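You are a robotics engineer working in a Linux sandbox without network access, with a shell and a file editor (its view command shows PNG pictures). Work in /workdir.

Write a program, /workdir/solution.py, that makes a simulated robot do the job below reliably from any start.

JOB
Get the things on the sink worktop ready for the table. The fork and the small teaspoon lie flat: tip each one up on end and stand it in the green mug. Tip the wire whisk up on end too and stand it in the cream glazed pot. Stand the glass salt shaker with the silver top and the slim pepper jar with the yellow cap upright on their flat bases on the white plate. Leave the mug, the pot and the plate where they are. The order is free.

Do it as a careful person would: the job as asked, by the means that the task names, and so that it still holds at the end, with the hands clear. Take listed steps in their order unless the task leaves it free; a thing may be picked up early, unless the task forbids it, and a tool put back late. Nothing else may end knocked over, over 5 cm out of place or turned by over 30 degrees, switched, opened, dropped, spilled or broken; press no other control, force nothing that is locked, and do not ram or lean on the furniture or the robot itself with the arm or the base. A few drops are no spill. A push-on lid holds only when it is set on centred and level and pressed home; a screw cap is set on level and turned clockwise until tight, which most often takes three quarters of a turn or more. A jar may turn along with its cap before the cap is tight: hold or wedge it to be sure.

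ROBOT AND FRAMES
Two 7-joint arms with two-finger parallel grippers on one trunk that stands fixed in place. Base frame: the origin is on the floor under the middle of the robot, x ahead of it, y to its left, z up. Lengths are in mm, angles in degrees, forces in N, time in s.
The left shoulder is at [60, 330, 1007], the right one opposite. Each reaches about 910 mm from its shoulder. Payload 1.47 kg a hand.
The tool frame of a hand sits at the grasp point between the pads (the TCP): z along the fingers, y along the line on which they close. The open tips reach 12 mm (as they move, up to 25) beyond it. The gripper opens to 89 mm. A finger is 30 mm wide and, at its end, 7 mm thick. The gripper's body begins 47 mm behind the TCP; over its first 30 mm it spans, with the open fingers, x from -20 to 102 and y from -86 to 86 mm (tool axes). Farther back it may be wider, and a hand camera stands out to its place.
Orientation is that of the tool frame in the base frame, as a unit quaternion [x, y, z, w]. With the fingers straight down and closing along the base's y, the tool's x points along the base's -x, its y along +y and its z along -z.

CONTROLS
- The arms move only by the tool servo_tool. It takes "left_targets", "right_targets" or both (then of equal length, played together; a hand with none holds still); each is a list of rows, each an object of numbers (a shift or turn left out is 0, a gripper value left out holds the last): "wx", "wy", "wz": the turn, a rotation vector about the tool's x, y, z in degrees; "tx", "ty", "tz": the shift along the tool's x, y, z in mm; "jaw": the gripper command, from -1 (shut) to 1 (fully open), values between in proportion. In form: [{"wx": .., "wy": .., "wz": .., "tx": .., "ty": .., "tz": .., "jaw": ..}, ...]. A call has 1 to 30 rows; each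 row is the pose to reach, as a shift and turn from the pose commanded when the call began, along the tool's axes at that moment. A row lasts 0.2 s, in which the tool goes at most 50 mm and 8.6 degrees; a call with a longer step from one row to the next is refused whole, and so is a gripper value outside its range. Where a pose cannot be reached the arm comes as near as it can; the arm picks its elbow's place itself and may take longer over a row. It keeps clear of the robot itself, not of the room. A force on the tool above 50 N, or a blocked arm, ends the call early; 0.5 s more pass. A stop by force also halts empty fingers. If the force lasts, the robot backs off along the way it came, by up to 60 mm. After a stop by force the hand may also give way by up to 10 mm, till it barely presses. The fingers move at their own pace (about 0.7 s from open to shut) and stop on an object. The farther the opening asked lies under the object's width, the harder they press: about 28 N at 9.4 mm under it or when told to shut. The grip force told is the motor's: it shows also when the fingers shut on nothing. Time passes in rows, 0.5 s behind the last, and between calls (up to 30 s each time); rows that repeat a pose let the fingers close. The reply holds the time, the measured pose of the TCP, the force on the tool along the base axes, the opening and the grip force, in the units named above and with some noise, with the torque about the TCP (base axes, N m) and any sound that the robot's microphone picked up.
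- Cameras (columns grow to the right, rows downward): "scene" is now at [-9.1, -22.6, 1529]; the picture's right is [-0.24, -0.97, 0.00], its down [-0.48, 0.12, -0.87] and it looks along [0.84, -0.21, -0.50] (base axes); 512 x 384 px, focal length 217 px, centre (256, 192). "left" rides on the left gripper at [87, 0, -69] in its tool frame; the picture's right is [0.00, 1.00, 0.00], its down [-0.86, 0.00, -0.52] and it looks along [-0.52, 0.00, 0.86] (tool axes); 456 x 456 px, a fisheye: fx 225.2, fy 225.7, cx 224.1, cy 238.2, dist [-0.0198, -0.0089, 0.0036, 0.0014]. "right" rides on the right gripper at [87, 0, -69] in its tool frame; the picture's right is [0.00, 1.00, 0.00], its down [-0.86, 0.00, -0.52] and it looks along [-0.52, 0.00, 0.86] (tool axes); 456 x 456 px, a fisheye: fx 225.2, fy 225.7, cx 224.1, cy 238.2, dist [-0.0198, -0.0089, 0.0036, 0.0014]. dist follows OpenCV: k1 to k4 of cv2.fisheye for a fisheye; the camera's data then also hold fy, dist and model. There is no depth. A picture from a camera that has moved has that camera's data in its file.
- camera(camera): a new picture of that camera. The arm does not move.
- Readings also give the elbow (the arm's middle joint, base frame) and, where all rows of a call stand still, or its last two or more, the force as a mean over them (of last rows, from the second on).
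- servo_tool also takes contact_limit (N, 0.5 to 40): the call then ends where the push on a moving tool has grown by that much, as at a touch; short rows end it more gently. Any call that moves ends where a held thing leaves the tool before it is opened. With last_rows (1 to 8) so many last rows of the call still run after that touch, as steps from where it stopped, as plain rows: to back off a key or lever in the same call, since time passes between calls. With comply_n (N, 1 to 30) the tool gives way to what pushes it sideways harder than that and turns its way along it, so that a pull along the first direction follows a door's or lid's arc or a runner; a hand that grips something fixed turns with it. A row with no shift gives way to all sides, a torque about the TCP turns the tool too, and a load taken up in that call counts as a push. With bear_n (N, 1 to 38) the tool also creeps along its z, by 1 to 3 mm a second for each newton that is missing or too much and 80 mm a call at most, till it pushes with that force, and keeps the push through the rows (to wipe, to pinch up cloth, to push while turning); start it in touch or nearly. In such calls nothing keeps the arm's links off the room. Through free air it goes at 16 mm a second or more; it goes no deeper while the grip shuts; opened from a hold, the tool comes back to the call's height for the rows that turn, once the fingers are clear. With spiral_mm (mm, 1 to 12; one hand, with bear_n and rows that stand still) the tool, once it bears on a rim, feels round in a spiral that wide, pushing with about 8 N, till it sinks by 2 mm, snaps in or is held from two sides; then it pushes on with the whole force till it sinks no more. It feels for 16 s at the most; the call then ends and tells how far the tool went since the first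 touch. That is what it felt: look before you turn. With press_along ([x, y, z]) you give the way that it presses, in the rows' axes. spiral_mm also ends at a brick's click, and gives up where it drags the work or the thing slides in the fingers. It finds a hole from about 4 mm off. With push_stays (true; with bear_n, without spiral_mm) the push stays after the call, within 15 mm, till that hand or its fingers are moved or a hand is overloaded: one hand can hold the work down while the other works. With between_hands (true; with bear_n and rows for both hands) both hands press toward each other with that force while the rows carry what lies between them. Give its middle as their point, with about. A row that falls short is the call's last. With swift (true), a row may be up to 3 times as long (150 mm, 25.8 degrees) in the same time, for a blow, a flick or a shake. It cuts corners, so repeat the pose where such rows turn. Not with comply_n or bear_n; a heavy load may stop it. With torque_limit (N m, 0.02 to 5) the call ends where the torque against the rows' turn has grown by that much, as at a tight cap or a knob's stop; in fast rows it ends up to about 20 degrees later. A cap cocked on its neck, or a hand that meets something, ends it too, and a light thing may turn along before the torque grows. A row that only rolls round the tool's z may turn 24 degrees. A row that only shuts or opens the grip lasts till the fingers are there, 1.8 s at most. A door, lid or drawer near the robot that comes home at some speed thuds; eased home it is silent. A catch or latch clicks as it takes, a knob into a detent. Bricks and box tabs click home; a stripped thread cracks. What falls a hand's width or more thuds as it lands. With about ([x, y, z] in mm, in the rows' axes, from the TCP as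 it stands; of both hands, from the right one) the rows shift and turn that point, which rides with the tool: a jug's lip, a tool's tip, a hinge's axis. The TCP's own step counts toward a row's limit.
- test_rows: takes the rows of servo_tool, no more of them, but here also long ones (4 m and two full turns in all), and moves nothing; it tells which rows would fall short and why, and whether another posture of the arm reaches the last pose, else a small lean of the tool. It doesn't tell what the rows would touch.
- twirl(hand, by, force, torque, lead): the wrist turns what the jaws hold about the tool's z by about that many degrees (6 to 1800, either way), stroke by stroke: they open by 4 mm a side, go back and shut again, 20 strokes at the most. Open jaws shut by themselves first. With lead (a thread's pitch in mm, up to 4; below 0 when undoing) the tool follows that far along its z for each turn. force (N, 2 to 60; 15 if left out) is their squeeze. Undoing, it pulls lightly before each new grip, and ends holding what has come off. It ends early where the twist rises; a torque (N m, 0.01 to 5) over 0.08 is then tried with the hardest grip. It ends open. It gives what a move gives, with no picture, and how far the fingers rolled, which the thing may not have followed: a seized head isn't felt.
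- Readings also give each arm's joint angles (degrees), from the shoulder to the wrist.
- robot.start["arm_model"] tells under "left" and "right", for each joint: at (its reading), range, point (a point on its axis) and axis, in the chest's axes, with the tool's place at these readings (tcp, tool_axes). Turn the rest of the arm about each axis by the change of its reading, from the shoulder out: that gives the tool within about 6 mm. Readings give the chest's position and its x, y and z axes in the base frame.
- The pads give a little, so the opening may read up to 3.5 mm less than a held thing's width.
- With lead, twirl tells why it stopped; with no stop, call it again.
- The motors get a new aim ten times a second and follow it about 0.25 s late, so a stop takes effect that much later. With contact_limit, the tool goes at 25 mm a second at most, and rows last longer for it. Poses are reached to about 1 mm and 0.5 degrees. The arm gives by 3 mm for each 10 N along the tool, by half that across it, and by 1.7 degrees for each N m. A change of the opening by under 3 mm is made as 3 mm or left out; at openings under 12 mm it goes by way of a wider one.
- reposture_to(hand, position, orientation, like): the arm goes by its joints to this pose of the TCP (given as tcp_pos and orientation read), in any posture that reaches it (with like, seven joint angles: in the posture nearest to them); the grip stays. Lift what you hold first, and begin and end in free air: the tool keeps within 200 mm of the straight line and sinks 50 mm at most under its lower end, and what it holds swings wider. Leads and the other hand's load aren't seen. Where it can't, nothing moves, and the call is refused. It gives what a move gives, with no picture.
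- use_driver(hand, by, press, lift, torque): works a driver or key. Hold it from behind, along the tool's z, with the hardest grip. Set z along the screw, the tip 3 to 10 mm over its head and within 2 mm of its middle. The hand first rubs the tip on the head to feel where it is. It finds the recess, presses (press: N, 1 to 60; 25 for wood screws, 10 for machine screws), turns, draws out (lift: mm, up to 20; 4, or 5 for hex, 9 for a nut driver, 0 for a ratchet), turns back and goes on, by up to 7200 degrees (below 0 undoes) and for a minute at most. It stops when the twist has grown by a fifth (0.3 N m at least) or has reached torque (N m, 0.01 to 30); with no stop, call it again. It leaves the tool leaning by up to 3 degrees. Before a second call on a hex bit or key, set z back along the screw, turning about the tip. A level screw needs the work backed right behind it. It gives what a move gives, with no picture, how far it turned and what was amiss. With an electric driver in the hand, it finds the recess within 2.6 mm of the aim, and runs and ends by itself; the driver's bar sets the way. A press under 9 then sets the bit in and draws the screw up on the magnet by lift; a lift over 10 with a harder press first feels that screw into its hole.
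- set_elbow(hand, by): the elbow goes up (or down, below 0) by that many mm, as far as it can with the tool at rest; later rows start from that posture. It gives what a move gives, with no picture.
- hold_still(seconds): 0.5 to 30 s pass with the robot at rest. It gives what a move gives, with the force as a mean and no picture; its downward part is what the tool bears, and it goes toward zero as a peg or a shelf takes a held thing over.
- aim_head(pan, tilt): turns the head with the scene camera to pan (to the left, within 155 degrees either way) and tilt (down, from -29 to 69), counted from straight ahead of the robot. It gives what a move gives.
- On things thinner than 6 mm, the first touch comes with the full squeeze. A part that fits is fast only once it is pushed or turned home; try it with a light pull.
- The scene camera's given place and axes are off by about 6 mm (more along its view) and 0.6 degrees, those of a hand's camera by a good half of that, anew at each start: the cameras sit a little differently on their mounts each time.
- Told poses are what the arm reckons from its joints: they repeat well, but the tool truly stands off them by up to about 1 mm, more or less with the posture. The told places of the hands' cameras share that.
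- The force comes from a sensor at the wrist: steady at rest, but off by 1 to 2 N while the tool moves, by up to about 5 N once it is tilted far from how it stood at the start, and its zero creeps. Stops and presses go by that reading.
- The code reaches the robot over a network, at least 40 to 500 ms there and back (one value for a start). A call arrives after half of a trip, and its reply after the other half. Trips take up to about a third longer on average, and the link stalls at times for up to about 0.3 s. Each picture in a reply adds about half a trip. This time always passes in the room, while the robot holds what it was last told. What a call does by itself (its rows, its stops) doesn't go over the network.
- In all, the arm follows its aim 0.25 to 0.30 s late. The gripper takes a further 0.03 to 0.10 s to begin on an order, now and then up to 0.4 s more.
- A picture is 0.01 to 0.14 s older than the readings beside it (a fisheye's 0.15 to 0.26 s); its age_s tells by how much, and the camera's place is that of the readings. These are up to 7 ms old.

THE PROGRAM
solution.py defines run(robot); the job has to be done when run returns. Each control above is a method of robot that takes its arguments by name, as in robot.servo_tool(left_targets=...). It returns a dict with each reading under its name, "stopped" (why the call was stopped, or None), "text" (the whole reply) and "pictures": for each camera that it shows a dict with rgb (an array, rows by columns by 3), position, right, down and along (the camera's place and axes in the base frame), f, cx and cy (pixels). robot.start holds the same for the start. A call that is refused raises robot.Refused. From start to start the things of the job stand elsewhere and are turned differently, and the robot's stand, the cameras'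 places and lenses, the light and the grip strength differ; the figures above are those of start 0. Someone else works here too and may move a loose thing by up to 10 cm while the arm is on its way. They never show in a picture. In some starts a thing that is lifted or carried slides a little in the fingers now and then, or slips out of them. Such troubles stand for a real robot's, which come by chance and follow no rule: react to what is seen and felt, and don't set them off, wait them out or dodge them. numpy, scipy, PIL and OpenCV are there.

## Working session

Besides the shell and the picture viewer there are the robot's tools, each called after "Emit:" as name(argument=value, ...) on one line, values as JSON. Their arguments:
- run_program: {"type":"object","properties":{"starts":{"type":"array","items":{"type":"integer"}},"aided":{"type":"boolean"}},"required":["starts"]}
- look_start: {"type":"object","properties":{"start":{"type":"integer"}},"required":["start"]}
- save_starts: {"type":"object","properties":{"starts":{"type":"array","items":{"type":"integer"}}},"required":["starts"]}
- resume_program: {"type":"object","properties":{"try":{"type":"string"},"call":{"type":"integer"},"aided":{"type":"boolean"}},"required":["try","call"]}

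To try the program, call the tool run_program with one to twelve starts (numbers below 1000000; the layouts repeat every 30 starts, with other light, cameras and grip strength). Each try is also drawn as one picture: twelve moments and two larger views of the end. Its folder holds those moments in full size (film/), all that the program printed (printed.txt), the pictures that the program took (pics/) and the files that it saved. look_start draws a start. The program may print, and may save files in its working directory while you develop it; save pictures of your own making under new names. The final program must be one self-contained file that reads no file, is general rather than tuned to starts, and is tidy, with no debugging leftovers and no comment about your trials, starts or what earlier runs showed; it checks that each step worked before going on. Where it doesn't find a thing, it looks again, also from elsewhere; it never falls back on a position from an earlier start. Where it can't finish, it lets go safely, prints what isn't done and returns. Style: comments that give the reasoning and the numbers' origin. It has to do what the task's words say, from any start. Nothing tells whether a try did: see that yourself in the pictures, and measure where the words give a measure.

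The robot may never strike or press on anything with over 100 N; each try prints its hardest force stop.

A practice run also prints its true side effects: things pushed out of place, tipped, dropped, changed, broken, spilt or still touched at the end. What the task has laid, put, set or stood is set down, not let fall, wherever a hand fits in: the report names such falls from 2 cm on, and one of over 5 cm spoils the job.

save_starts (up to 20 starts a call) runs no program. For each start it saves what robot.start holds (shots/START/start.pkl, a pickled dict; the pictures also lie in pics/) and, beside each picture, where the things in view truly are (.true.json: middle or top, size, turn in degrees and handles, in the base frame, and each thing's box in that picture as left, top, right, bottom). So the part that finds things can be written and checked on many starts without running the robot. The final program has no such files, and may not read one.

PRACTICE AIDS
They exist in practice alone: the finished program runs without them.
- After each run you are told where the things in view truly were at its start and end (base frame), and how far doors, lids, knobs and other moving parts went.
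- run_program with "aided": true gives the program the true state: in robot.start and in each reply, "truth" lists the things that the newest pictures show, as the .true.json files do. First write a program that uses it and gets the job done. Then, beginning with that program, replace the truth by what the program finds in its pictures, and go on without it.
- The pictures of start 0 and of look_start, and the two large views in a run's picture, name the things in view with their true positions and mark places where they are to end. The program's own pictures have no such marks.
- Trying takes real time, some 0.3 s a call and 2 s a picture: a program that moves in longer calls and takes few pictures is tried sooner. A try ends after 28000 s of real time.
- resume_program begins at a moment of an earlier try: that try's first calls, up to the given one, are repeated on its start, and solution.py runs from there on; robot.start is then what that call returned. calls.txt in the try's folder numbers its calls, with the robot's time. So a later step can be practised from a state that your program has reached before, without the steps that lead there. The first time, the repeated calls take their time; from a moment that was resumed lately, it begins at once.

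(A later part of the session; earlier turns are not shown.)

```bash
cd /workdir; cat src/50_plan.py
```

```text
# --------------------------------------------------------------------------- what is known of the scene

class Scene:
    """Where things are believed to be."""

    def __init__(self, worktop, arms):
        self.worktop, self.arms = worktop, arms
        self.vessels = {}     # vessel -> xy of its middle
        self.items = {}       # item -> frame
        self.placed = set()   # items that are in or on their vessel
        self.handled = set()  # items that may have turned over, since the fingers have been at them
        self.handle = np.zeros(120)     # what speaks for each direction of the mug's handle, every 3 degrees
        self.sightings = dict.fromkeys(BY_SIZE, 0)     # views that agree on a thing's place; with 0 it is a guess
        self.whim, self.chance = 0.0, np.random.default_rng(0)     # how much chance adds to the costs of grips
        self.parked = {hand: parking_posture(arm, worktop) for hand, arm in arms.items()}

    def frame_of(self, thing):
        return lying(self.vessels[thing], 0.0) if thing in self.vessels else self.items.get(thing)

    def note(self, thing, frame, sightings):
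        self.sightings[thing] = sightings
        if thing is MUG and sightings < 2:
            self.handle[:] = 0
        if thing in VESSELS:
            self.vessels[thing] = frame[:2, 3]
        else:
            self.items[thing] = frame

    def spot(self, x, y):
        """Points on the worktop, from its own coordinates."""
        return carried(self.worktop, np.c_[x, y, 0 * np.asarray(x)])

    def ground(self, xy):
        """The height on which a thing rests: the worktop, or the plate with its rising rim."""
        out = np.linalg.norm(xy - self.vessels.get(PLATE, np.inf), axis=-1)
        return np.interp(out, [PLATE.inner, PLATE.outer], [PLATE.floor, PLATE.rim], right=TOP)

    def room(self, hand, without=(), bare=None, other=None):
        """The obstacles for one arm, with the other one parked or in the posture `other`.

        Things `without` are left out, and the hand may dip into the mouth of the vessel `bare`.
        """
        drums, rods = [], []
        for vessel, xy in self.vessels.items():
            half = (vessel.outer - vessel.inner) / 2
            if vessel is bare:
                rods += ring(np.r_[xy, vessel.rim - half], vessel.inner + half, half)
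            if vessel not in without:
                drums.append((*xy, vessel.outer, vessel.rim - (2 * half + 5) * (vessel is bare)))
        if MUG in self.vessels and MUG not in without:     # its handle may point any way that the views leave open
            likely = (self.handle > self.handle.max() - 0.06).reshape(12, -1).any(1)
            rods += list(np.array(ring(np.r_[self.vessels[MUG], TOP + 50], 54, 22))[likely])
        if POT not in self.vessels:    # until it is found, the tallest thing may stand anywhere
            drums.append((*self.spot(305, 310)[0, :2], 440, POT.rim))
        for item, frame in self.items.items():
            if item is WHISK and item in self.placed:     # it rolls along the rim, so its handle may be anywhere on it
                rods += ring(np.r_[self.vessels[POT], POT.rim + 40], 100, 35)
            elif item not in without:
                rods += item.rods(frame)
        idle = other_hand(hand)
        return Room(self.worktop, drums, rods + arm_rods(self.arms[idle], self.parked[idle] if other is None else other))

    def body(self, hand, width, **which):
        return Body(self.arms[hand], self.room(hand, **which), width)

    def terrain(self, without):
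        """All that stands on the worktop but one item, as upright drums."""
        drums = [(*xy, vessel.outer, vessel.rim + RIM_CLEAR - CLEAR) for vessel, xy in self.vessels.items()]
        if MUG in self.vessels:     # its handle reaches 75 mm from the middle
            drums.append((*self.vessels[MUG], 75, MUG.rim))
        for item, frame in self.items.items():
            if item is not without:
                centres, radii = carried(frame, item.balls[:, :3]), item.balls[:, 3]
                drums.append(np.c_[centres[:, :2], radii + 3, centres[:, 2] + radii])
        return np.vstack(drums).astype(np.float32)


def other_hand(hand):
    return HANDS[hand == "left"]


def parking_posture(arm, worktop):
    """The hand high in front of its own shoulder, as far out as the fence allows, with the worktop in its view."""
    x, y, z, tilt = grid([200, 280, 360], [210, 270, 330], [1350, 1450], np.radians([25, 35, 45]))
    middle = carried(worktop, np.array([[DEPTH / 2, FREE_LENGTH / 2, 0]]))[0]
    yaw = np.arctan2(middle[1] - arm.side * y, middle[0] - x)
    index, q = arm.solve(pose(np.c_[x, arm.side * y, z], hand_turn(yaw, tilt)))
    gap = Body(arm, Room(worktop), OPEN).gaps(q).min(-1)
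    cost = (0.06 * np.maximum(40 - gap, 0) + (0.001 * x - 0.006 * y - 0.002 * z)[index]
            + 0.3 * np.linalg.norm(q - arm.home, axis=1) + 3 * np.maximum(np.radians(14) - joint_room(q), 0))
    return q[np.argmin(cost)]


# --------------------------------------------------------------------------- choosing grips and places

HOVER = 75.0      # the hand waits this far over a grip: the tips are then above the tallest shaker
BACK_OFF = 55.0   # the open fingers draw back this far, which frees the thickest thing
CLEAR = 12.0      # a load passes this far over things: three times the error of their measured places
RIM_CLEAR = 22.0  # and this far over a rim, so that it may slide by 10 mm without dragging the vessel along
LOW = 8.0         # its height over the bare worktop, from which a shaker that slips out stays on its feet
LEAN = np.radians(20)   # enough that a utensil comes to rest against the rim on the side that was chosen
WIDE, NARROW = 13.0, 7.0     # room on each side of a thing in the open jaws; its place is known to 3 mm


class Grips:
    """Tool poses in the frame of a thing that rests as in `frame`, and what speaks against each.

    With `spare` places, they are grips that serve only to move it on the worktop.
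    """

    def __init__(self, item, frame, play, spare=None):
        posture, places = posture_of(item, frame), np.array(spare or item.grips, float)
        self.thick = item.thickness(places)
        self.opening = self.thick + 2 * play
        self.release = self.thick + 2 * (NARROW if item.stands else play)     # on the plate the other shaker is near
        if is_upright(item, frame):
            tilt, x = grid(np.radians([0, 20, 35, 50, -20, -35, -50, -65]), item.grips)
            rot = hand_turn(0.0, tilt)
            tip = carried(posture, item.centre_line(x)) + 14 * rot[:, :, 2]     # the pads' middle lies 14 mm behind
            cost, usable = 0.5 * np.abs(tilt) + 0.2 * (tilt < 0), np.full(len(x), True)
        else:
            tilts, leans = (range(-60, 61, 12), range(-30, 31, 10)) if spare else (item.tilts, [0])
            tilt, lean, flip, rank = grid(np.radians(tilts), np.radians(leans), [0, 1], np.arange(len(places)))
            rot = turn(EX, lean) @ hand_turn(0.0, tilt) @ turn(EZ, np.pi * flip)
            # A thin handle is pinched with the tips' lowest corner on the worktop, a thick one about its axis.
            centre = carried(posture, item.centre_line(places[rank]))
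            lowest = np.abs(rot[:, 2, :2]) @ [15, self.opening / 2 + 7] + 3 * item.round
            beyond = np.minimum((lowest - centre[:, 2]) / rot[:, 2, 2], 12 if item.round else np.inf)
            tip = centre + beyond[:, None] * rot[:, :, 2]
            # Leaning sideways gains reach, but holds only a part that lies high enough for the upper finger.
            usable = (lean == 0) | (beyond + 10 * np.abs(np.tan(tilt)) > 2 + self.thick / 2 * np.abs(np.sin(lean)) * (not item.round))
            # Tilted pads hold less of a handle; with the camera over the handle's end the hand can come lower.
            cost = 0.4 * (tilt / np.abs(tilt).max()) ** 2 + 0.4 * flip * (not spare) + 0.2 * rank + 3 * np.abs(lean)
        self.poses = (np.linalg.inv(posture) @ pose(tip - rot[:, :, 2] * tip_reach(self.thick), rot))[usable]
        self.cost = cost[usable]


def leaning_places(item, scene):
    """Frames in which a utensil has its foot on the vessel's floor and its handle just short of the rim."""
    vessel = item.vessel
    others = [other for other in scene.placed if other.vessel is vessel and other is not item]
    # A utensil that is there already crosses the middle, so the next one may go down beside it.
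    yaw, side, aside = grid(np.radians(np.arange(0, 360, 15)), np.radians(np.arange(0, 360, 30)), [0, 14, -14] if others else [0])
    toward = yaw + np.pi + side      # side 0 leans toward the hand
    rot = turn(EZ, toward) @ turn(EY, LEAN) @ turn(EZ, -toward) @ erect(item, yaw)
    skin = (item.skin() - item.foot) @ inverse(rot)
    rise = vessel.floor - skin[..., 2].min(1)
    inside = skin[..., 2] + rise[:, None] < vessel.rim + 2
    # Slide it toward the rim, leaving a fifth of the radius: a handle that wedges there pushes the vessel away.
    along = (skin * heading(toward)[:, None]).sum(-1)
    across = (skin * heading(toward + np.pi / 2)[:, None]).sum(-1) + aside[:, None]
    slack = np.sqrt(np.maximum((0.8 * vessel.inner) ** 2 - across ** 2, 0)) - along
    slide = np.where(inside, slack, np.inf).min(1)
    foot = heading(toward) * slide[:, None] + heading(toward + np.pi / 2) * aside[:, None] + rise[:, None] * EZ
    frames = pose(np.r_[scene.vessels[vessel], 0] + foot - apply(rot, item.foot), rot)
    # Flat cutlery rests best on its face; leaning on its edge it rolls over first.
    cost = (0.0 if item.round else 0.4) * np.abs(np.sin(side))
    cost += 0.3 * np.maximum(np.where(inside, np.hypot(along + slide[:, None], across), 0).max(1) - 0.8 * vessel.inner, 0)
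    for other in others:
        cost += 0.12 * np.maximum(10 - way_down_gap(item, frames, other, scene.items[other]), 0)
    best = np.argsort(cost)[:300]
    return frames[best], cost[best]


def way_down_gap(item, frames, other, other_frame):
    """How near a thing comes to another while it is lowered into its place."""
    own, theirs = np.float32(carried(frames, item.skin())), np.float32(carried(other_frame, other.skin()))
    d = own[:, :, None] - theirs
    d[..., 2] = np.maximum(d[..., 2], 0)     # on the way it passes through all higher places
    return np.linalg.norm(d, axis=-1).min((1, 2))


def plate_places(item, scene):
    """Frames in which a shaker stands on the plate's flat middle, with room for the other one."""
    # 30 mm from the middle the base stays 7 mm inside the flat, and two opposite shakers are 17 mm apart.
    where, yaw = grid(np.radians(np.arange(0, 360, 45)), np.radians(np.arange(0, 360, 20)))
    xy = scene.vessels[PLATE] + 30 * heading(where)[:, :2]
    gap = np.full(len(xy), np.inf)
    for other, frame in scene.items.items():
        if other is not item:
            balls = np.linalg.norm(xy[:, None] - carried(frame, other.balls[:, :3])[:, :2], axis=-1) - other.balls[:, 3]
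            gap = np.minimum(gap, balls.min(1) - item.half_width(item.ends[1]))
    cost = 0.1 * np.maximum(20 - gap, 0)
    if not any(other.stands for other in scene.placed - {item}):
        # The first one goes to the far side, out of the way of the hand that brings the second.
        cost += 1 - heading(where)[:, :2] @ unit(scene.vessels[PLATE])
    return standing(item, xy, yaw, PLATE.floor)[gap > 7], cost[gap > 7]


def places_for(item, scene):
    return plate_places(item, scene) if item.stands else leaning_places(item, scene)


def within_reach(arm, tools):
    """Joint 7's axis passes the wrist 247 mm behind the TCP and 76 mm from its centre, which reaches 646 mm."""
    return np.linalg.norm(tools[:, :3, 3] - 247 * tools[:, :3, 2] - arm.shoulder, axis=1) < 722


def good_postures(body, tools, keep=3, step=7.5, bent=WRIST_BENT):
    """The best few postures for each tool pose: index of the pose, posture, and what speaks against it."""
    near = np.flatnonzero(within_reach(body.arm, tools))
    index, q = body.arm.solve(tools[near], step)
    # Unfolded postures with the elbow up are the easiest to get into and out of.
    plain = (np.abs(q[:, 0]) < np.radians(110)) & (np.abs(q[:, 2]) < np.radians(120)) & (q[:, 5] > bent)
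    index, q = near[index[plain]], q[plain]
    gap = body.arm_clearance(q) if len(q) else np.zeros(0)
    cost = (0.04 * np.maximum(35 - gap, 0) + 3 * np.maximum(np.radians(14) - joint_room(q), 0)
            + 0.12 * (q[:, 0] ** 2 + q[:, 2] ** 2) + 0.04 * q[:, 4] ** 2)
    order = np.lexsort((cost, index))
    order = order[gap[order] > 12]
    rank = np.arange(len(order)) - np.searchsorted(index[order], index[order])
    # Neighbours in cost are nearly the same posture, so every third is taken.
    order = order[(rank % 3 == 0) & (rank < 3 * keep)]
    return index[order], q[order], cost[order]


class Visit:
    """The hand comes down from `above`, where q is a good posture, to `tool`, and leaves for `away`."""

    def __init__(self, body, frame, tool, above, away, q, cost):
        self.body, self.frame, self.tool, self.above, self.away = body, frame, tool, above, away
        self.q, self.cost = q, cost

    @cached_property
    def posture(self):
        """The posture at `tool`, or None if the arm cannot go there and away."""
        q = self.body.can_follow(self.q, self.tool)
        return None if q is None or self.body.can_follow(q, self.away) is None else q


def visits(body, frames, grips, cost, rise, away, most, bent):
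    """For each grip, the best visits to any of the frames; `away` gives the pose to leave for."""
    f, g = grid(np.arange(len(frames)), np.arange(len(grips)))
    tools = frames[f] @ grips[g]
    cost = np.broadcast_to(cost, (len(frames), len(grips))).ravel()
    live = np.flatnonzero(within_reach(body.arm, tools))
    gap = body.hand_clearance(tools[live], touching=True)
    live, gap = live[gap > 2], gap[gap > 2]
    for others in (away(tools[live]), shifted(tools[live], 0.3 * rise * EZ), shifted(tools[live], rise * EZ)):
        gap = np.minimum(gap, body.hand_clearance(others, touching=True))
    live, gap = live[gap > 2], gap[gap > 2]
    solvable = np.unique(body.arm.solve(tools[live], 10.0)[0])
    live, gap = live[solvable], gap[solvable]
    index, q, total = good_postures(body, shifted(tools[live], rise * EZ), bent=bent)
    total = total + cost[live[index]] + 0.05 * np.maximum(12 - gap[index], 0)
    found = [[] for _ in grips]
    for k in np.argsort(total):
        n = live[index[k]]
        if len(found[g[n]]) < most:
            found[g[n]].append(Visit(body, frames[f[n]], tools[n], shifted(tools[n], rise * EZ), away(tools[n]),
                                     q[k], total[k]))
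    return found


def picks(scene, hand, item, frames, grips, cost, width, most=40):
    on_plate = scene.ground(frames[:, :2, 3]).max() > TOP
    body = scene.body(hand, width, without=[item], bare=PLATE if on_plate else None)
    return visits(body, frames, grips, cost, HOVER, lambda t: shifted(t, 30 * EZ), most, WRIST_BENT)


def settings(scene, hand, item, frames, grips, cost, width, vessel):
    """Visits that set the thing down in the given frames: in its vessel, or (None) on the worktop."""
    body = scene.body(hand, width, without=[item], bare=vessel if vessel in (MUG, POT) else None)
    rise = RIM_CLEAR + vessel.rim - vessel.floor if vessel else CLEAR
    return visits(body, frames, grips, cost[:, None], rise, lambda t: shifted(t, -BACK_OFF * t[..., :3, 2]), 80, -np.pi)


def pairings(takes, puts, start):
    """(cost, grip's index, take, put) for the likeliest pairs with the same grip."""
    pairs = []
    for g, (some_takes, some_puts) in enumerate(zip(takes, puts)):
        if some_takes and some_puts:
            qa, qb = np.array([v.q for v in some_takes]), np.array([v.q for v in some_puts])
            first = [v.cost for v in some_takes] + 0.05 * np.linalg.norm(qa - start, axis=1)
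            cost = first[:, None] + [v.cost for v in some_puts] + 0.25 * np.linalg.norm(qa[:, None] - qb, axis=-1)
            # The best put for each take and the other way round, so that one bad visit does not spoil all.
            chosen = {(a, b) for a, b in enumerate(cost.argmin(1))} | {(a, b) for b, a in enumerate(cost.argmin(0))}
            pairs += [(cost[a, b], g, some_takes[a], some_puts[b]) for a, b in sorted(chosen)]
    return pairs


# --------------------------------------------------------------------------- carrying

CARRY_STEP = 25.0     # mm a row, that is 125 mm a second: too slow to topple a shaker that slips


def lifted(terrain, item, grip, frames, least, extra=0.0):
    """The frames (..., n, 4, 4) of a carry, at heights at which load and hand pass over all the terrain's drums.

    They go `extra` higher than they have to, and no lower than `least`.
    """
    hand = hand_balls(item.thickness(item.grips))
    p = np.float32(carried(frames, np.vstack([item.balls[:, :3], carried(grip, hand[:, :3])])))
    radii = np.float32(np.r_[item.balls[:, 3], hand[:, 3]])
    need = np.float32(TOP + LOW) + radii - p[..., 2]
    for x, y, radius, top in terrain:
        under = (radii + CLEAR) ** 2 - np.maximum(np.hypot(p[..., 0] - x, p[..., 1] - y) - radius, 0) ** 2
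        need = np.where(under > 0, np.maximum(need, top + np.sqrt(np.abs(under)) - p[..., 2]), need)
    height = np.maximum(frames[..., 2, 3] + need.max(-1) + extra, least)
    # Start each climb early enough, at a slope of two, and one step before the obstacle.
    run = np.cumsum(np.insert(CARRY_STEP * row_lengths(frames @ grip, CARRY_STEP), 0, 0, -1), -1)
    apart = np.maximum(np.abs(run[..., None] - run[..., None, :]) - run[..., -1:, None] / run.shape[-1], 0)
    return shifted(frames, ((height[..., None, :] - 2 * apart).max(-1) - frames[..., 2, 3])[..., None] * EZ)


def fall_risk(scene, terrain, item, frames):
    """Roughly the chance that a thing which slips out in these frames ends beyond recovery."""
    middle = carried(frames, item.balls[:, :3].mean(0)[None])[..., 0, :]
    drop = np.maximum(middle[..., 2] - TOP - (45 if item.stands else 10), 0)
    scatter = 12 + (0.6 if item.stands else 0.25) * drop
    reach = np.min([np.linalg.norm((middle - arm.shoulder)[..., :2], axis=-1) for arm in scene.arms.values()], 0)
    crowd = (np.linalg.norm(middle[..., None, :2] - terrain[:, :2], axis=-1) - terrain[:, 2]).min(-1)
    # Over the edge all is lost; beyond 820 mm or close to other things it is hard to take again.
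    return (expit(-Room(scene.worktop).on_top(middle) / scatter) + 0.6 * expit((reach - 820) / scatter)
            + 0.15 * expit((30 - crowd) / scatter) + (0.003 if item.stands else 0.0003) * drop)


def carry_ways(item, start, goal, count=160, steps=36):
    """Random ways from one frame to another at their own heights: a curve, a turn about the vertical, a tipping."""
    rng = np.random.default_rng(0)
    s = np.linspace(0, 1, steps)
    whole = Rotation.from_matrix(goal[:3, :3] @ start[:3, :3].T).as_quat()
    yaw = (2 * np.arctan2(whole[2], whole[3]) + np.pi) % (2 * np.pi) - np.pi
    tip = Rotation.from_matrix(turn(EZ, -yaw) @ goal[:3, :3] @ start[:3, :3].T).as_rotvec()
    # A far turn may have to go the other way round, to stay within the range of the wrist.
    yaw = yaw - 2 * np.pi * np.sign(yaw) * (abs(yaw) > 1.6) * (np.arange(count)[:, None] % 2)

    def timing():
        begin = rng.uniform(0, 0.55, (count, 1))
        return ramp((s - begin) / rng.uniform(0.4, 1 - begin))

    rot = turn(EZ, yaw * timing()) @ turn(unit(tip), np.linalg.norm(tip) * timing()) @ start[:3, :3]
    middle = item.balls[:, :3].mean(0)
    a, b = carried(start, middle[None])[0], carried(goal, middle[None])[0]
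    bends = rng.normal(size=(2, count, 1, 3)) * rng.uniform(0, 170, (count, 1, 1)) * [1, 1, 0]
    t = s[:, None]
    curve = a + t * (b - a) + 3 * t * (1 - t) * ((1 - t) * bends[0] + t * bends[1])
    return pose(curve - rot @ middle, rot), (np.arange(count) % 4 == 3)[:, None] * rng.uniform(0, 120, (count, 1)) * np.sin(np.pi * s)


def plan_carry(scene, item, grip, frame, q, put):
    """(cost, tool poses) from the posture q, with the thing in `frame`, to a pose over `put`; None if there is no way.

    A thing can slip at any moment. So it is kept low, and over open worktop where it can be taken again.
    """
    body, terrain = put.body, scene.terrain(item)
    frames, extra = carry_ways(item, frame, put.frame)
    least = np.zeros(frames.shape[1])
    least[[0, -1]] = frame[2, 3], put.frame[2, 3] + (put.above - put.tool)[2, 3]
    frames = lifted(terrain, item, grip, frames, least, extra)
    tools = np.concatenate([np.broadcast_to(frame @ grip, (len(frames), 1, 4, 4)), frames @ grip], 1)
    cost = (row_lengths(tools, CARRY_STEP) * (0.02 + 0.3 * fall_risk(scene, terrain, item, frames))).sum(1)
    cost += 100 * ~within_reach(body.arm, tools.reshape(-1, 4, 4)).reshape(len(tools), -1).all(1)
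    # The safest ways, and some others in case that the arm can follow none of those.
    order = np.argsort(cost)
    order = np.r_[order[:20], order[20::7]]
    tools, cost = tools[order], cost[order]
    down = tools[:, -1:] + np.linspace(0, 1, 9)[1:, None, None] * (put.tool - tools[:, -1:])
    path, fine = body.arm.follow(q, np.concatenate([tools, down], 1))
    gap = body.arm_clearance(path[:, ::2]).min(1)
    cost += 0.04 * np.maximum(30 - gap, 0) + 4 * np.maximum(np.radians(8) - joint_room(path).min(1), 0)
    for k in [k for k in np.argsort(cost) if fine[k] and gap[k] > 8][:3]:
        if body.can_follow(q, *tools[k, 1:], put.tool, put.away) is not None:
            return cost[k], tools[k, 1:]
    return None


# --------------------------------------------------------------------------- whole plans

class Plan:
    def __init__(self, hand, grips, index, take, put, vessel):
        self.hand, self.grips, self.grip = hand, grips, grips.poses[index]
        self.take, self.put, self.vessel = take, put, vessel


def spins_of(item, frame):
    """The frames that look the same as this one: a standing shaker can be taken from any side."""
    if not is_upright(item, frame):
        return frame[None]
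    foot = foot_of(item, frame)
    return standing(item, np.tile(foot[:2], (24, 1)), np.radians(np.arange(0, 360, 15)), foot[2])


def plan_between(scene, item, grips, frames, frame_cost, vessel):
    """How to take a thing where it is and set it down in one of the frames; None if neither arm can."""
    pairs, starts = [], spins_of(item, scene.items[item])
    for hand in HANDS:
        whim = scene.whim * scene.chance.random((len(starts), len(grips.poses)))
        takes = picks(scene, hand, item, starts, grips.poses, grips.cost + whim, grips.opening)
        takes = [[v for v in some[:12] if v.posture is not None] for some in takes]
        usable = sorted((g for g, some in enumerate(takes) if some), key=lambda g: takes[g][0].cost)[:24]
        if usable:
            puts = settings(scene, hand, item, frames, grips.poses[usable], frame_cost, grips.release, vessel)
            found = pairings([takes[g] for g in usable], puts, scene.parked[hand])
            pairs += [(cost, usable[g], take, put, hand) for cost, g, take, put in found]
    tried, plans = [], []
    for cost, g, take, put, hand in sorted(pairs, key=lambda pair: pair[0])[:600]:
        # Working out a carry takes a while, so pairs much like one already tried are passed over.
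        key = np.r_[take.q, put.q, 9 * (hand == "left")]
        if any(np.abs(key - old).max() < 0.3 for old in tried) or put.posture is None:
            continue
        tried.append(key)
        carry = plan_carry(scene, item, grips.poses[g], take.frame, take.posture, put)
        if carry is not None:
            plans.append((cost + carry[0], Plan(hand, grips, g, take, put, vessel)))
        if len(plans) == 4 or len(tried) == 14:
            break
    return min(plans, key=lambda plan: plan[0])[1] if plans else None


def relay_spots(scene, item, places, place_cost):
    """Frames on free spots of the worktop from which a thing can be put in one of the places, and their costs."""
    frame = scene.items[item]
    x, y, yaw = grid(np.arange(110, DEPTH - 80, 55), np.arange(90, FREE_LENGTH - 80, 55), np.radians(np.arange(0, 360, 30)))
    spots = lying(scene.spot(x, y)[:, :2], yaw) @ posture_of(item, frame)
    room, balls = scene.room("left", without=[item]), carried(spots, item.balls[:, :3])
    free = (room.on_top(balls).min(1) > 40) & (room.clearance(balls, item.balls[:, 3], top=False) > 25)
    # Close to where it is now, it would be no better off.
    spots = spots[free & (np.linalg.norm(balls - carried(frame, item.balls[:, :3]), axis=-1).max(1) > 50)]
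    grips, onward = Grips(item, frame, WIDE), []
    for hand in HANDS:
        puts = settings(scene, hand, item, places, grips.poses, place_cost, grips.release, item.vessel)
        usable = [g for g, some in enumerate(puts) if any(v.posture is not None for v in some[:10])]
        usable = sorted(usable, key=lambda g: grips.cost[g] + puts[g][0].cost)[:4]
        if usable:
            cost = np.array([grips.cost[g] + puts[g][0].cost for g in usable])
            for g, some in zip(usable, picks(scene, hand, item, spots, grips.poses[usable], cost, grips.opening, 400)):
                ends = np.array([v.q for v in puts[g][:30]])
                onward += [(v.cost + 0.4 * np.linalg.norm(v.q - ends, axis=1).min(), v.frame) for v in some]
    onward.sort(key=lambda entry: entry[0])
    cost, spots = (np.array([entry[column] for entry in onward]) for column in (0, 1))
    first = np.sort(np.unique(spots, axis=0, return_index=True)[1])[:150]
    return spots[first], cost[first]


def plan_move(scene, item):
    """How to put a thing in its place or else on a spot from which that can be done; None if there is no way."""
    frame, places = scene.items[item], places_for(item, scene)
    for play in (WIDE, NARROW):
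        if plan := plan_between(scene, item, Grips(item, frame, play), *places, item.vessel):
            return plan
    spots, cost = relay_spots(scene, item, *places)
    for spare, play in [(item.spare[0], WIDE), *[(spare, NARROW) for spare in item.spare]] * (len(spots) > 0):
        if plan := plan_between(scene, item, Grips(item, frame, play, spare), spots, cost, None):
            return plan
    return None
```

```bash
cd /workdir; cat src/55_views.py src/60_see.py src/65_match.py
```

```text
# --------------------------------------------------------------------------- choosing views

CAMERA = np.array([87.0, 0, -69])    # a hand's camera in the tool frame
SIGHT = unit([-0.3, 0, 0.95])        # the middle of that part of its picture which the gripper leaves free


def viewpoints(scene, hand, start, point, distance, slant, shunned, target):
    """(cost, posture), best first, from which a hand sees a point at about `slant` from the vertical.

    Views from the directions of the `shunned` points count as poor ones. Only the things in `target` may be in the way.
    """
    yaw, tilt, reach = grid(np.radians(np.arange(0, 360, 20)), np.radians(np.arange(-87, 55, 10)), [1.0, 1.2, 1.5])
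    rot = hand_turn(yaw, tilt)
    sight = rot @ SIGHT
    eyes = point - (distance * reach)[:, None] * sight
    tools = pose(eyes - rot @ CAMERA, rot)
    cost = ((np.arccos(-sight[:, 2]) - slant) / np.radians(22)) ** 2 + 3 * (reach - 1)
    for eye in shunned:
        cost += 2.5 * np.exp(-(1 - sight @ unit(point - eye)) / 0.1)
    line = point + np.linspace(0.15, 1, 10)[:, None] * (eyes - point)[:, None]
    if POT in scene.vessels:
        cost += 0.1 * np.clip(20 - scene.room(hand, without=target).clearance(line, 0.0, top=False), 0, 40)
    body = scene.body(hand, OPEN)
    # The hand stays higher than a shaker, in case that one is not where it is believed to be.
    lowest = (carried(tools, body.hand[:, :3])[..., 2] - body.hand[:, 3]).min(1)
    cost += 100 * ((lowest < TOP + 115) | (body.hand_clearance(tools) < 20))
    live = np.flatnonzero(cost < min(cost.min() + 6, 100))
    index, q, awkward = good_postures(body, tools[live], keep=2, step=10.0)
    cost = cost[live[index]] + awkward + 0.2 * np.linalg.norm(q - start, axis=1)
    return [(cost[k], q[k]) for k in np.argsort(cost)[:4]]




# --------------------------------------------------------------------------- pictures

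SIZE = 520        # pictures are redrawn in stereographic projection, which is quick to compute and keeps angles
FOCAL = 450.0     # twice the cameras' focal length keeps their resolution
BINS = 12         # edge directions
PIXELS = np.float32(np.dstack(np.indices((SIZE, SIZE))[::-1]))
PLANE = (PIXELS - SIZE / 2) / FOCAL
RAYS = unit(np.dstack([2 * PLANE, 1 - (PLANE ** 2).sum(-1)]))


def blur(image, sigma):
    return cv2.GaussianBlur(image, (0, 0), sigma)


class View:
    """A picture with its camera's pose, reduced to its edges."""

    def __init__(self, picture, eye=None):
        self.eye = np.array(picture["position"], float) if eye is None else eye
        self.axes = np.array([picture["right"], picture["down"], picture["along"]], float)
        angle = np.arccos(RAYS[..., 2])
        if picture.get("model") == "fisheye":
            radius = angle * np.polyval([*picture["dist"][::-1], 1], angle ** 2)
        else:
            radius = np.tan(np.minimum(angle, 1.3))
        source = unit(PLANE) * radius[..., None] * [picture["f"], picture.get("fy", picture["f"])]
        source = np.float32(source + [picture["cx"], picture["cy"]])
        self.rgb = cv2.remap(np.float32(picture["rgb"]), source, None, cv2.INTER_CUBIC, borderMode=cv2.BORDER_REPLICATE)
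        # The fisheye's round field ends at about 63 degrees.
        self.free = (angle < 1.07) & (source > 0).all(-1) & (source < np.array(picture["rgb"].shape[1::-1]) - 1).all(-1)
        self._evidence = {}

    def hide_balls(self, centres, radii):
        to = centres - self.eye
        limit = np.cos(np.arcsin(np.minimum(radii / np.linalg.norm(to, axis=1), 1)))
        self.free &= (np.float32(RAYS) @ np.float32(self.axes @ unit(to).T) < limit).all(-1)

    def hide_gripper(self, tool, width):
        """Leaves out the hand's own fingers, and all that lies behind the front edge of the gripper's body."""
        fingers = hand_balls(width)[len(BODY_BALLS):]
        self.hide_balls(carried(tool, fingers[:, :3]), fingers[:, 3] + 3)
        edge = carried(tool, np.array([[31.0, 0, -46]]))[0]
        self.free &= RAYS @ self.axes @ np.cross(tool[:3, 1], edge - self.eye) > 0

    def project(self, points):
        d = (np.float32(points) - np.float32(self.eye)) @ np.float32(self.axes.T)
        scale = FOCAL / (np.sqrt(np.einsum("...i,...i", d, d)) + d[..., 2] + 1e-3)
        return d[..., :2] * scale[..., None] + SIZE / 2

    def at_height(self, z):
        """Where each pixel's ray comes down to a height; rays that do not go down end far away."""
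        rays = RAYS @ self.axes
        return self.eye + rays * (z - self.eye[2]) / np.minimum(rays[..., 2:], -1e-3)

    @cached_property
    def edges(self):
        """The crests of the colour gradient, as a strength from 0 to 1 for each direction."""
        smooth = blur(self.rgb, 0.8)
        gx, gy = (cv2.Sobel(smooth, cv2.CV_32F, *order, scale=1 / 8) for order in ((1, 0), (0, 1)))
        a, b = blur((gx * gx - gy * gy).mean(-1), 0.7), blur((2 * gx * gy).mean(-1), 0.7)
        slope, normal = np.sqrt(np.hypot(a, b)), np.arctan2(b, a) / 2
        step = np.dstack([np.cos(normal), np.sin(normal)])
        beside = [cv2.remap(slope, PIXELS + k * step, None, cv2.INTER_LINEAR) for k in (1, -1, 3, -3)]
        # Blurred reflections in the worktop are steep too, but have no crest that stands out.
        height = (slope >= np.maximum(*beside[:2])) * np.maximum(slope - np.minimum(*beside[2:]), 0)
        grain = np.percentile(slope[self.free & (smooth.min(-1) < 250)], 25)
        strength = self.free * height ** 4 / (height ** 4 + (2 * grain + 0.6) ** 4)
        off = normal[..., None] + np.pi / 2 - np.float32(np.arange(BINS) * np.pi / BINS)
        return np.float32(strength[..., None] * np.exp(-(np.sin(off) / 0.33) ** 2))

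    def sample(self, image, points):
        """An image's values where points appear; 0 where they are out of sight."""
        column, row = np.moveaxis(np.clip(self.project(points) + 0.5, 0, SIZE - 1).astype(np.int32), -1, 0)
        return image[row, column] * self.free[row, column]

    @cached_property
    def yellow(self):
        """The fence's brown has far less green in it than the jar's cap, and the floor far more blue."""
        red, green, blue = np.moveaxis(blur(self.rgb, 1.0) + 8, -1, 0)
        return ramp((green / red - 0.68) / 0.12) * ramp(((green - blue) / green - 0.33) / 0.17)

    def evidence(self, sigma):
        """For each pixel and direction, what speaks for an outline passing there, give or take sigma pixels."""
        level = max(round(2 * np.log2(sigma)), 0)
        if level not in self._evidence:
            sigma = 2 ** (level / 2)
            near = np.minimum(blur(self.edges, sigma) * 3 * sigma, 1)     # a blurred line peaks at 0.4 / sigma
            # An edge counts for little where such edges are all about, and a missing one where glare hides it.
            small = cv2.resize(near, None, fx=0.25, fy=0.25, interpolation=cv2.INTER_AREA)
            clutter = cv2.resize(blur(small, 3 + sigma), (SIZE, SIZE))
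            glare = blur(np.float32(self.rgb.min(-1) > 244), 2)[..., None]
            self._evidence[level] = np.float16(near * (1 - clutter) - 0.3 * (1 - 0.7 * glare))
        return self._evidence[level]


# --------------------------------------------------------------------------- matching outlines

class Outline:
    """The lines along which a picture should show a thing's edges, as strokes of rows; a row begins with x, y, z."""

    fine = 2.0     # mm by which an edge may lie off its place: about the error of the outlines and of a camera's mount
    sure = 0.13    # a mean evidence that chance does not reach: it stays under 0.1, and a true fit has 0.15 to 0.6

    def __init__(self, strokes, middle, radius):
        self.strokes, self.middle, self.radius = [np.array(stroke, float) for stroke in strokes], middle, radius

    def rows(self, spacing):
        """Evenly spaced rows, and which of them are joined to the next."""
        rows, joined = [], []
        for stroke in self.strokes:
            at = np.r_[0, np.cumsum(np.linalg.norm(np.diff(stroke[:, :3], axis=0), axis=1))]
            t = np.linspace(0, at[-1], int(at[-1] / spacing + 2.5))
            rows.append(np.stack([np.interp(t, at, column) for column in stroke.T], -1))
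            joined.append(t < t[-1])
        return np.float32(np.vstack(rows)), np.flatnonzero(np.concatenate(joined))

    def trace(self, rows, frames, eye):
        """Where the rows lie for each frame, and which of them show from the eye."""
        return carried(frames, rows), np.ones((len(frames), len(rows)), bool)


class Flat(Outline):
    """Cutlery shows both its edges and the end of its handle; a fork also the gaps between its tines."""

    def __init__(self, item, tines=None):
        x, width = item.profile[:, 0], item.profile[:, 1:2]
        edges = [item.centre_line(x) + share * width * EY for share in (1, -1, 0.35, -0.35)]
        strokes = edges[:2] + [[edges[0][0], edges[1][0]]] + [edge[x >= tines] for edge in edges[2:] if tines]
        super().__init__(strokes, item.centre_line(0), np.ptp(item.ends) / 2)


class Round(Outline):
    """A solid of revolution, by (height, radius) along an axis from its foot.

    It shows the flanks of its walls, the near half of `rings`, the far side of rings `inside` it, and
    the whole of a ring round a face that looks at the camera: `tops` look up the axis, `bases` down.
    """

    def __init__(self, walls, rings=(), tops=(), bases=(), inside=(), item=None):
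        self.foot, self.up = (np.zeros(3), EZ) if item is None else (item.foot, item.up)
        strokes = []
        for face, span, circles in ((0, 180, rings), (1, 180, tops), (-1, 180, bases), (1, 80, inside)):
            angle = np.radians(180 + np.linspace(-span, span, 41))
            for height, radius in circles:     # a row is x, y, z, radius, slope, flank, face
                strokes.append(np.c_[heading(angle) * radius + height * EZ, np.tile([radius, 0, 0, face], (41, 1))])
        for wall in walls:
            for (z0, r0), (z1, r1) in zip(wall[:-1], wall[1:]):
                slope = (r1 - r0) / (z1 - z0)
                strokes += [[(0, 0, z0, r0, slope, flank, 0), (0, 0, z1, r1, slope, flank, 0)] for flank in (1, -1)]
        height, radius = np.vstack(strokes).max(0)[2:4]
        super().__init__(strokes, self.foot + self.up * height / 2, np.hypot(height / 2, radius))

    def trace(self, rows, frames, eye):
        x, y, z, radius, slope, flank, face = rows.T
        foot, up = carried(frames, np.float32(self.foot[None])), (frames[:, :3, :3] @ np.float32(self.up))[:, None]
        height = ((eye - foot) * up).sum(-1)
        out = eye - foot - height[..., None] * up
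        far = np.linalg.norm(out, axis=-1) + 1e-3
        out = out / far[..., None]
        # The cosine of the angle round the axis at which the wall turns away from the camera.
        limit = (radius + slope * (height - z)) / far
        cos = np.clip(limit, -1, 1)
        x, y = np.where(flank, radius * cos, x), np.where(flank, radius * flank * np.sqrt(1 - cos * cos), y)
        shown = np.where(flank, np.abs(limit) < 1, (x > limit * radius) | (face * (height - z) > 0))
        return foot + np.stack([x, y, z + 0 * x], -1) @ np.concatenate([out, np.cross(up, out), up], 1), shown


# Each line is where edges gather when many pictures of the thing are laid over each other.
OUTLINES = {
    MUG: Round([[(0, 38.5), (65, 39.5), (78, 42)]], rings=[(2, 38)], tops=[(80, 43), (80, 39)]),
    POT: Round([[(0, 75), (95, 98), (180, 100)], [(190, 107), (212, 107)]], rings=[(3, 74), (215, 93)],
               tops=[(211, 107)], inside=[(186, 88)]),
    PLATE: Round([], tops=[(19.5, 100)]),
    SPOON: Flat(SPOON),
    FORK: Flat(FORK, tines=50),
    WHISK: Round([[(7, 13), (25, 24), (50, 27), (75, 24), (105, 17), (135, 8), (163, 4)], [(164, 10.3), (278, 10.3)]],
                 rings=[(164, 10.3)], tops=[(278, 10.3)], item=WHISK),
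    SALT: Round([[(0, 18), (30, 18), (50, 16), (78, 16)]], rings=[(50, 16), (66, 15.5)], tops=[(77, 15.5)],
                bases=[(0, 18)], item=SALT),
    PEPPER: Round([[(3, 21.3), (72, 21.3)], [(85, 19), (103, 19)]], rings=[(71, 20.5), (85, 19.3)], tops=[(103, 18.3)],
                  bases=[(3, 20)], item=PEPPER),
}
STRAP = np.array([(44, 0, 66), (55, 0, 70), (67, 0, 64), (72, 0, 50), (66, 0, 35), (55, 0, 27), (43, 0, 22)])
MUG_HANDLE = Outline([STRAP + 5.5 * EY, STRAP - 5.5 * EY], STRAP.mean(0), 30)
# The pot's edges are rounded and faint; in return, so long an outline hardly fits by chance.
OUTLINES[POT].fine, OUTLINES[POT].sure = 4.0, 0.09


def match(view, free, outline, frames, tolerance):
    """For each frame: the evidence summed along the outline, its length in sight, and its whole length (pixels)."""
    rows, joined = outline.rows(2.5 * tolerance + 2)
    frames, eye = np.float32(frames), np.float32(view.eye)
    middles = carried(frames, np.float32(outline.middle[None]))[:, 0]
    distance = np.linalg.norm(middles - eye, axis=1)
    off_centre = np.linalg.norm(view.project(middles) - SIZE / 2, axis=1)
    live = np.flatnonzero(off_centre < SIZE / 2 + 0.3 * FOCAL * outline.radius / distance)
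    sums = np.zeros((3, len(frames)))
    if len(live) == 0:
        return sums
    evidence = view.evidence(tolerance * FOCAL / 2 / np.percentile(distance[live], 30)).ravel()
    for part in np.array_split(live, len(live) * len(rows) // 60000 + 1):
        points, shown = outline.trace(rows, frames[part], eye)
        pixels = view.project(points)
        a, step = pixels[:, joined], pixels[:, joined + 1] - pixels[:, joined]
        column, row = np.moveaxis(np.clip(a + step / 2 + 0.5, 0, SIZE - 1).astype(np.int32), -1, 0)
        direction = (np.arctan2(step[..., 1], step[..., 0]) * (BINS / np.pi) + (2 * BINS + 0.5)).astype(np.int32) % BINS
        length = np.sqrt(step[..., 0] ** 2 + step[..., 1] ** 2) * (shown[:, joined] & shown[:, joined + 1])
        index = row * SIZE + column
        seen = length * free.ravel()[index]
        sums[:, part] = (seen * evidence[index * BINS + direction]).sum(1), seen.sum(1), length.sum(1)
    return sums


def climb(score, values, steps, rounds):
    """Moves each row of parameters uphill, by ever smaller steps."""
    moves = np.stack(grid(*[(0, -1, 1)] * len(steps)), -1)
    moves = moves[np.abs(moves).sum(1) <= 3 - (len(steps) > 3)] * steps
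    for _ in range(rounds):
        trials = values[:, None] + moves
        scores = score(trials.reshape(-1, len(steps))).reshape(len(values), -1)
        values, moves = trials[np.arange(len(values)), scores.argmax(1)], moves / 1.6
    return values, scores.max(1)


def search(score, values, steps, coarse, fine):
    """The best few distinct parameters, from a grid with these steps; score takes parameters and a tolerance."""
    steps = np.array(steps, float)
    values = values[np.argsort(-score(values, coarse))[:200]]
    values, scores = climb(lambda v: score(v, (coarse + fine) / 2), values, steps / 2, 2)
    best = []
    for row in values[np.argsort(-scores)]:
        if len(best) < 8 and all(np.abs((row - other) / steps).max() > 0.7 for other in best):
            best.append(row)
    values, scores = climb(lambda v: score(v, fine), np.array(best), steps / 3, 3)
    return values[np.argsort(-scores)]
```

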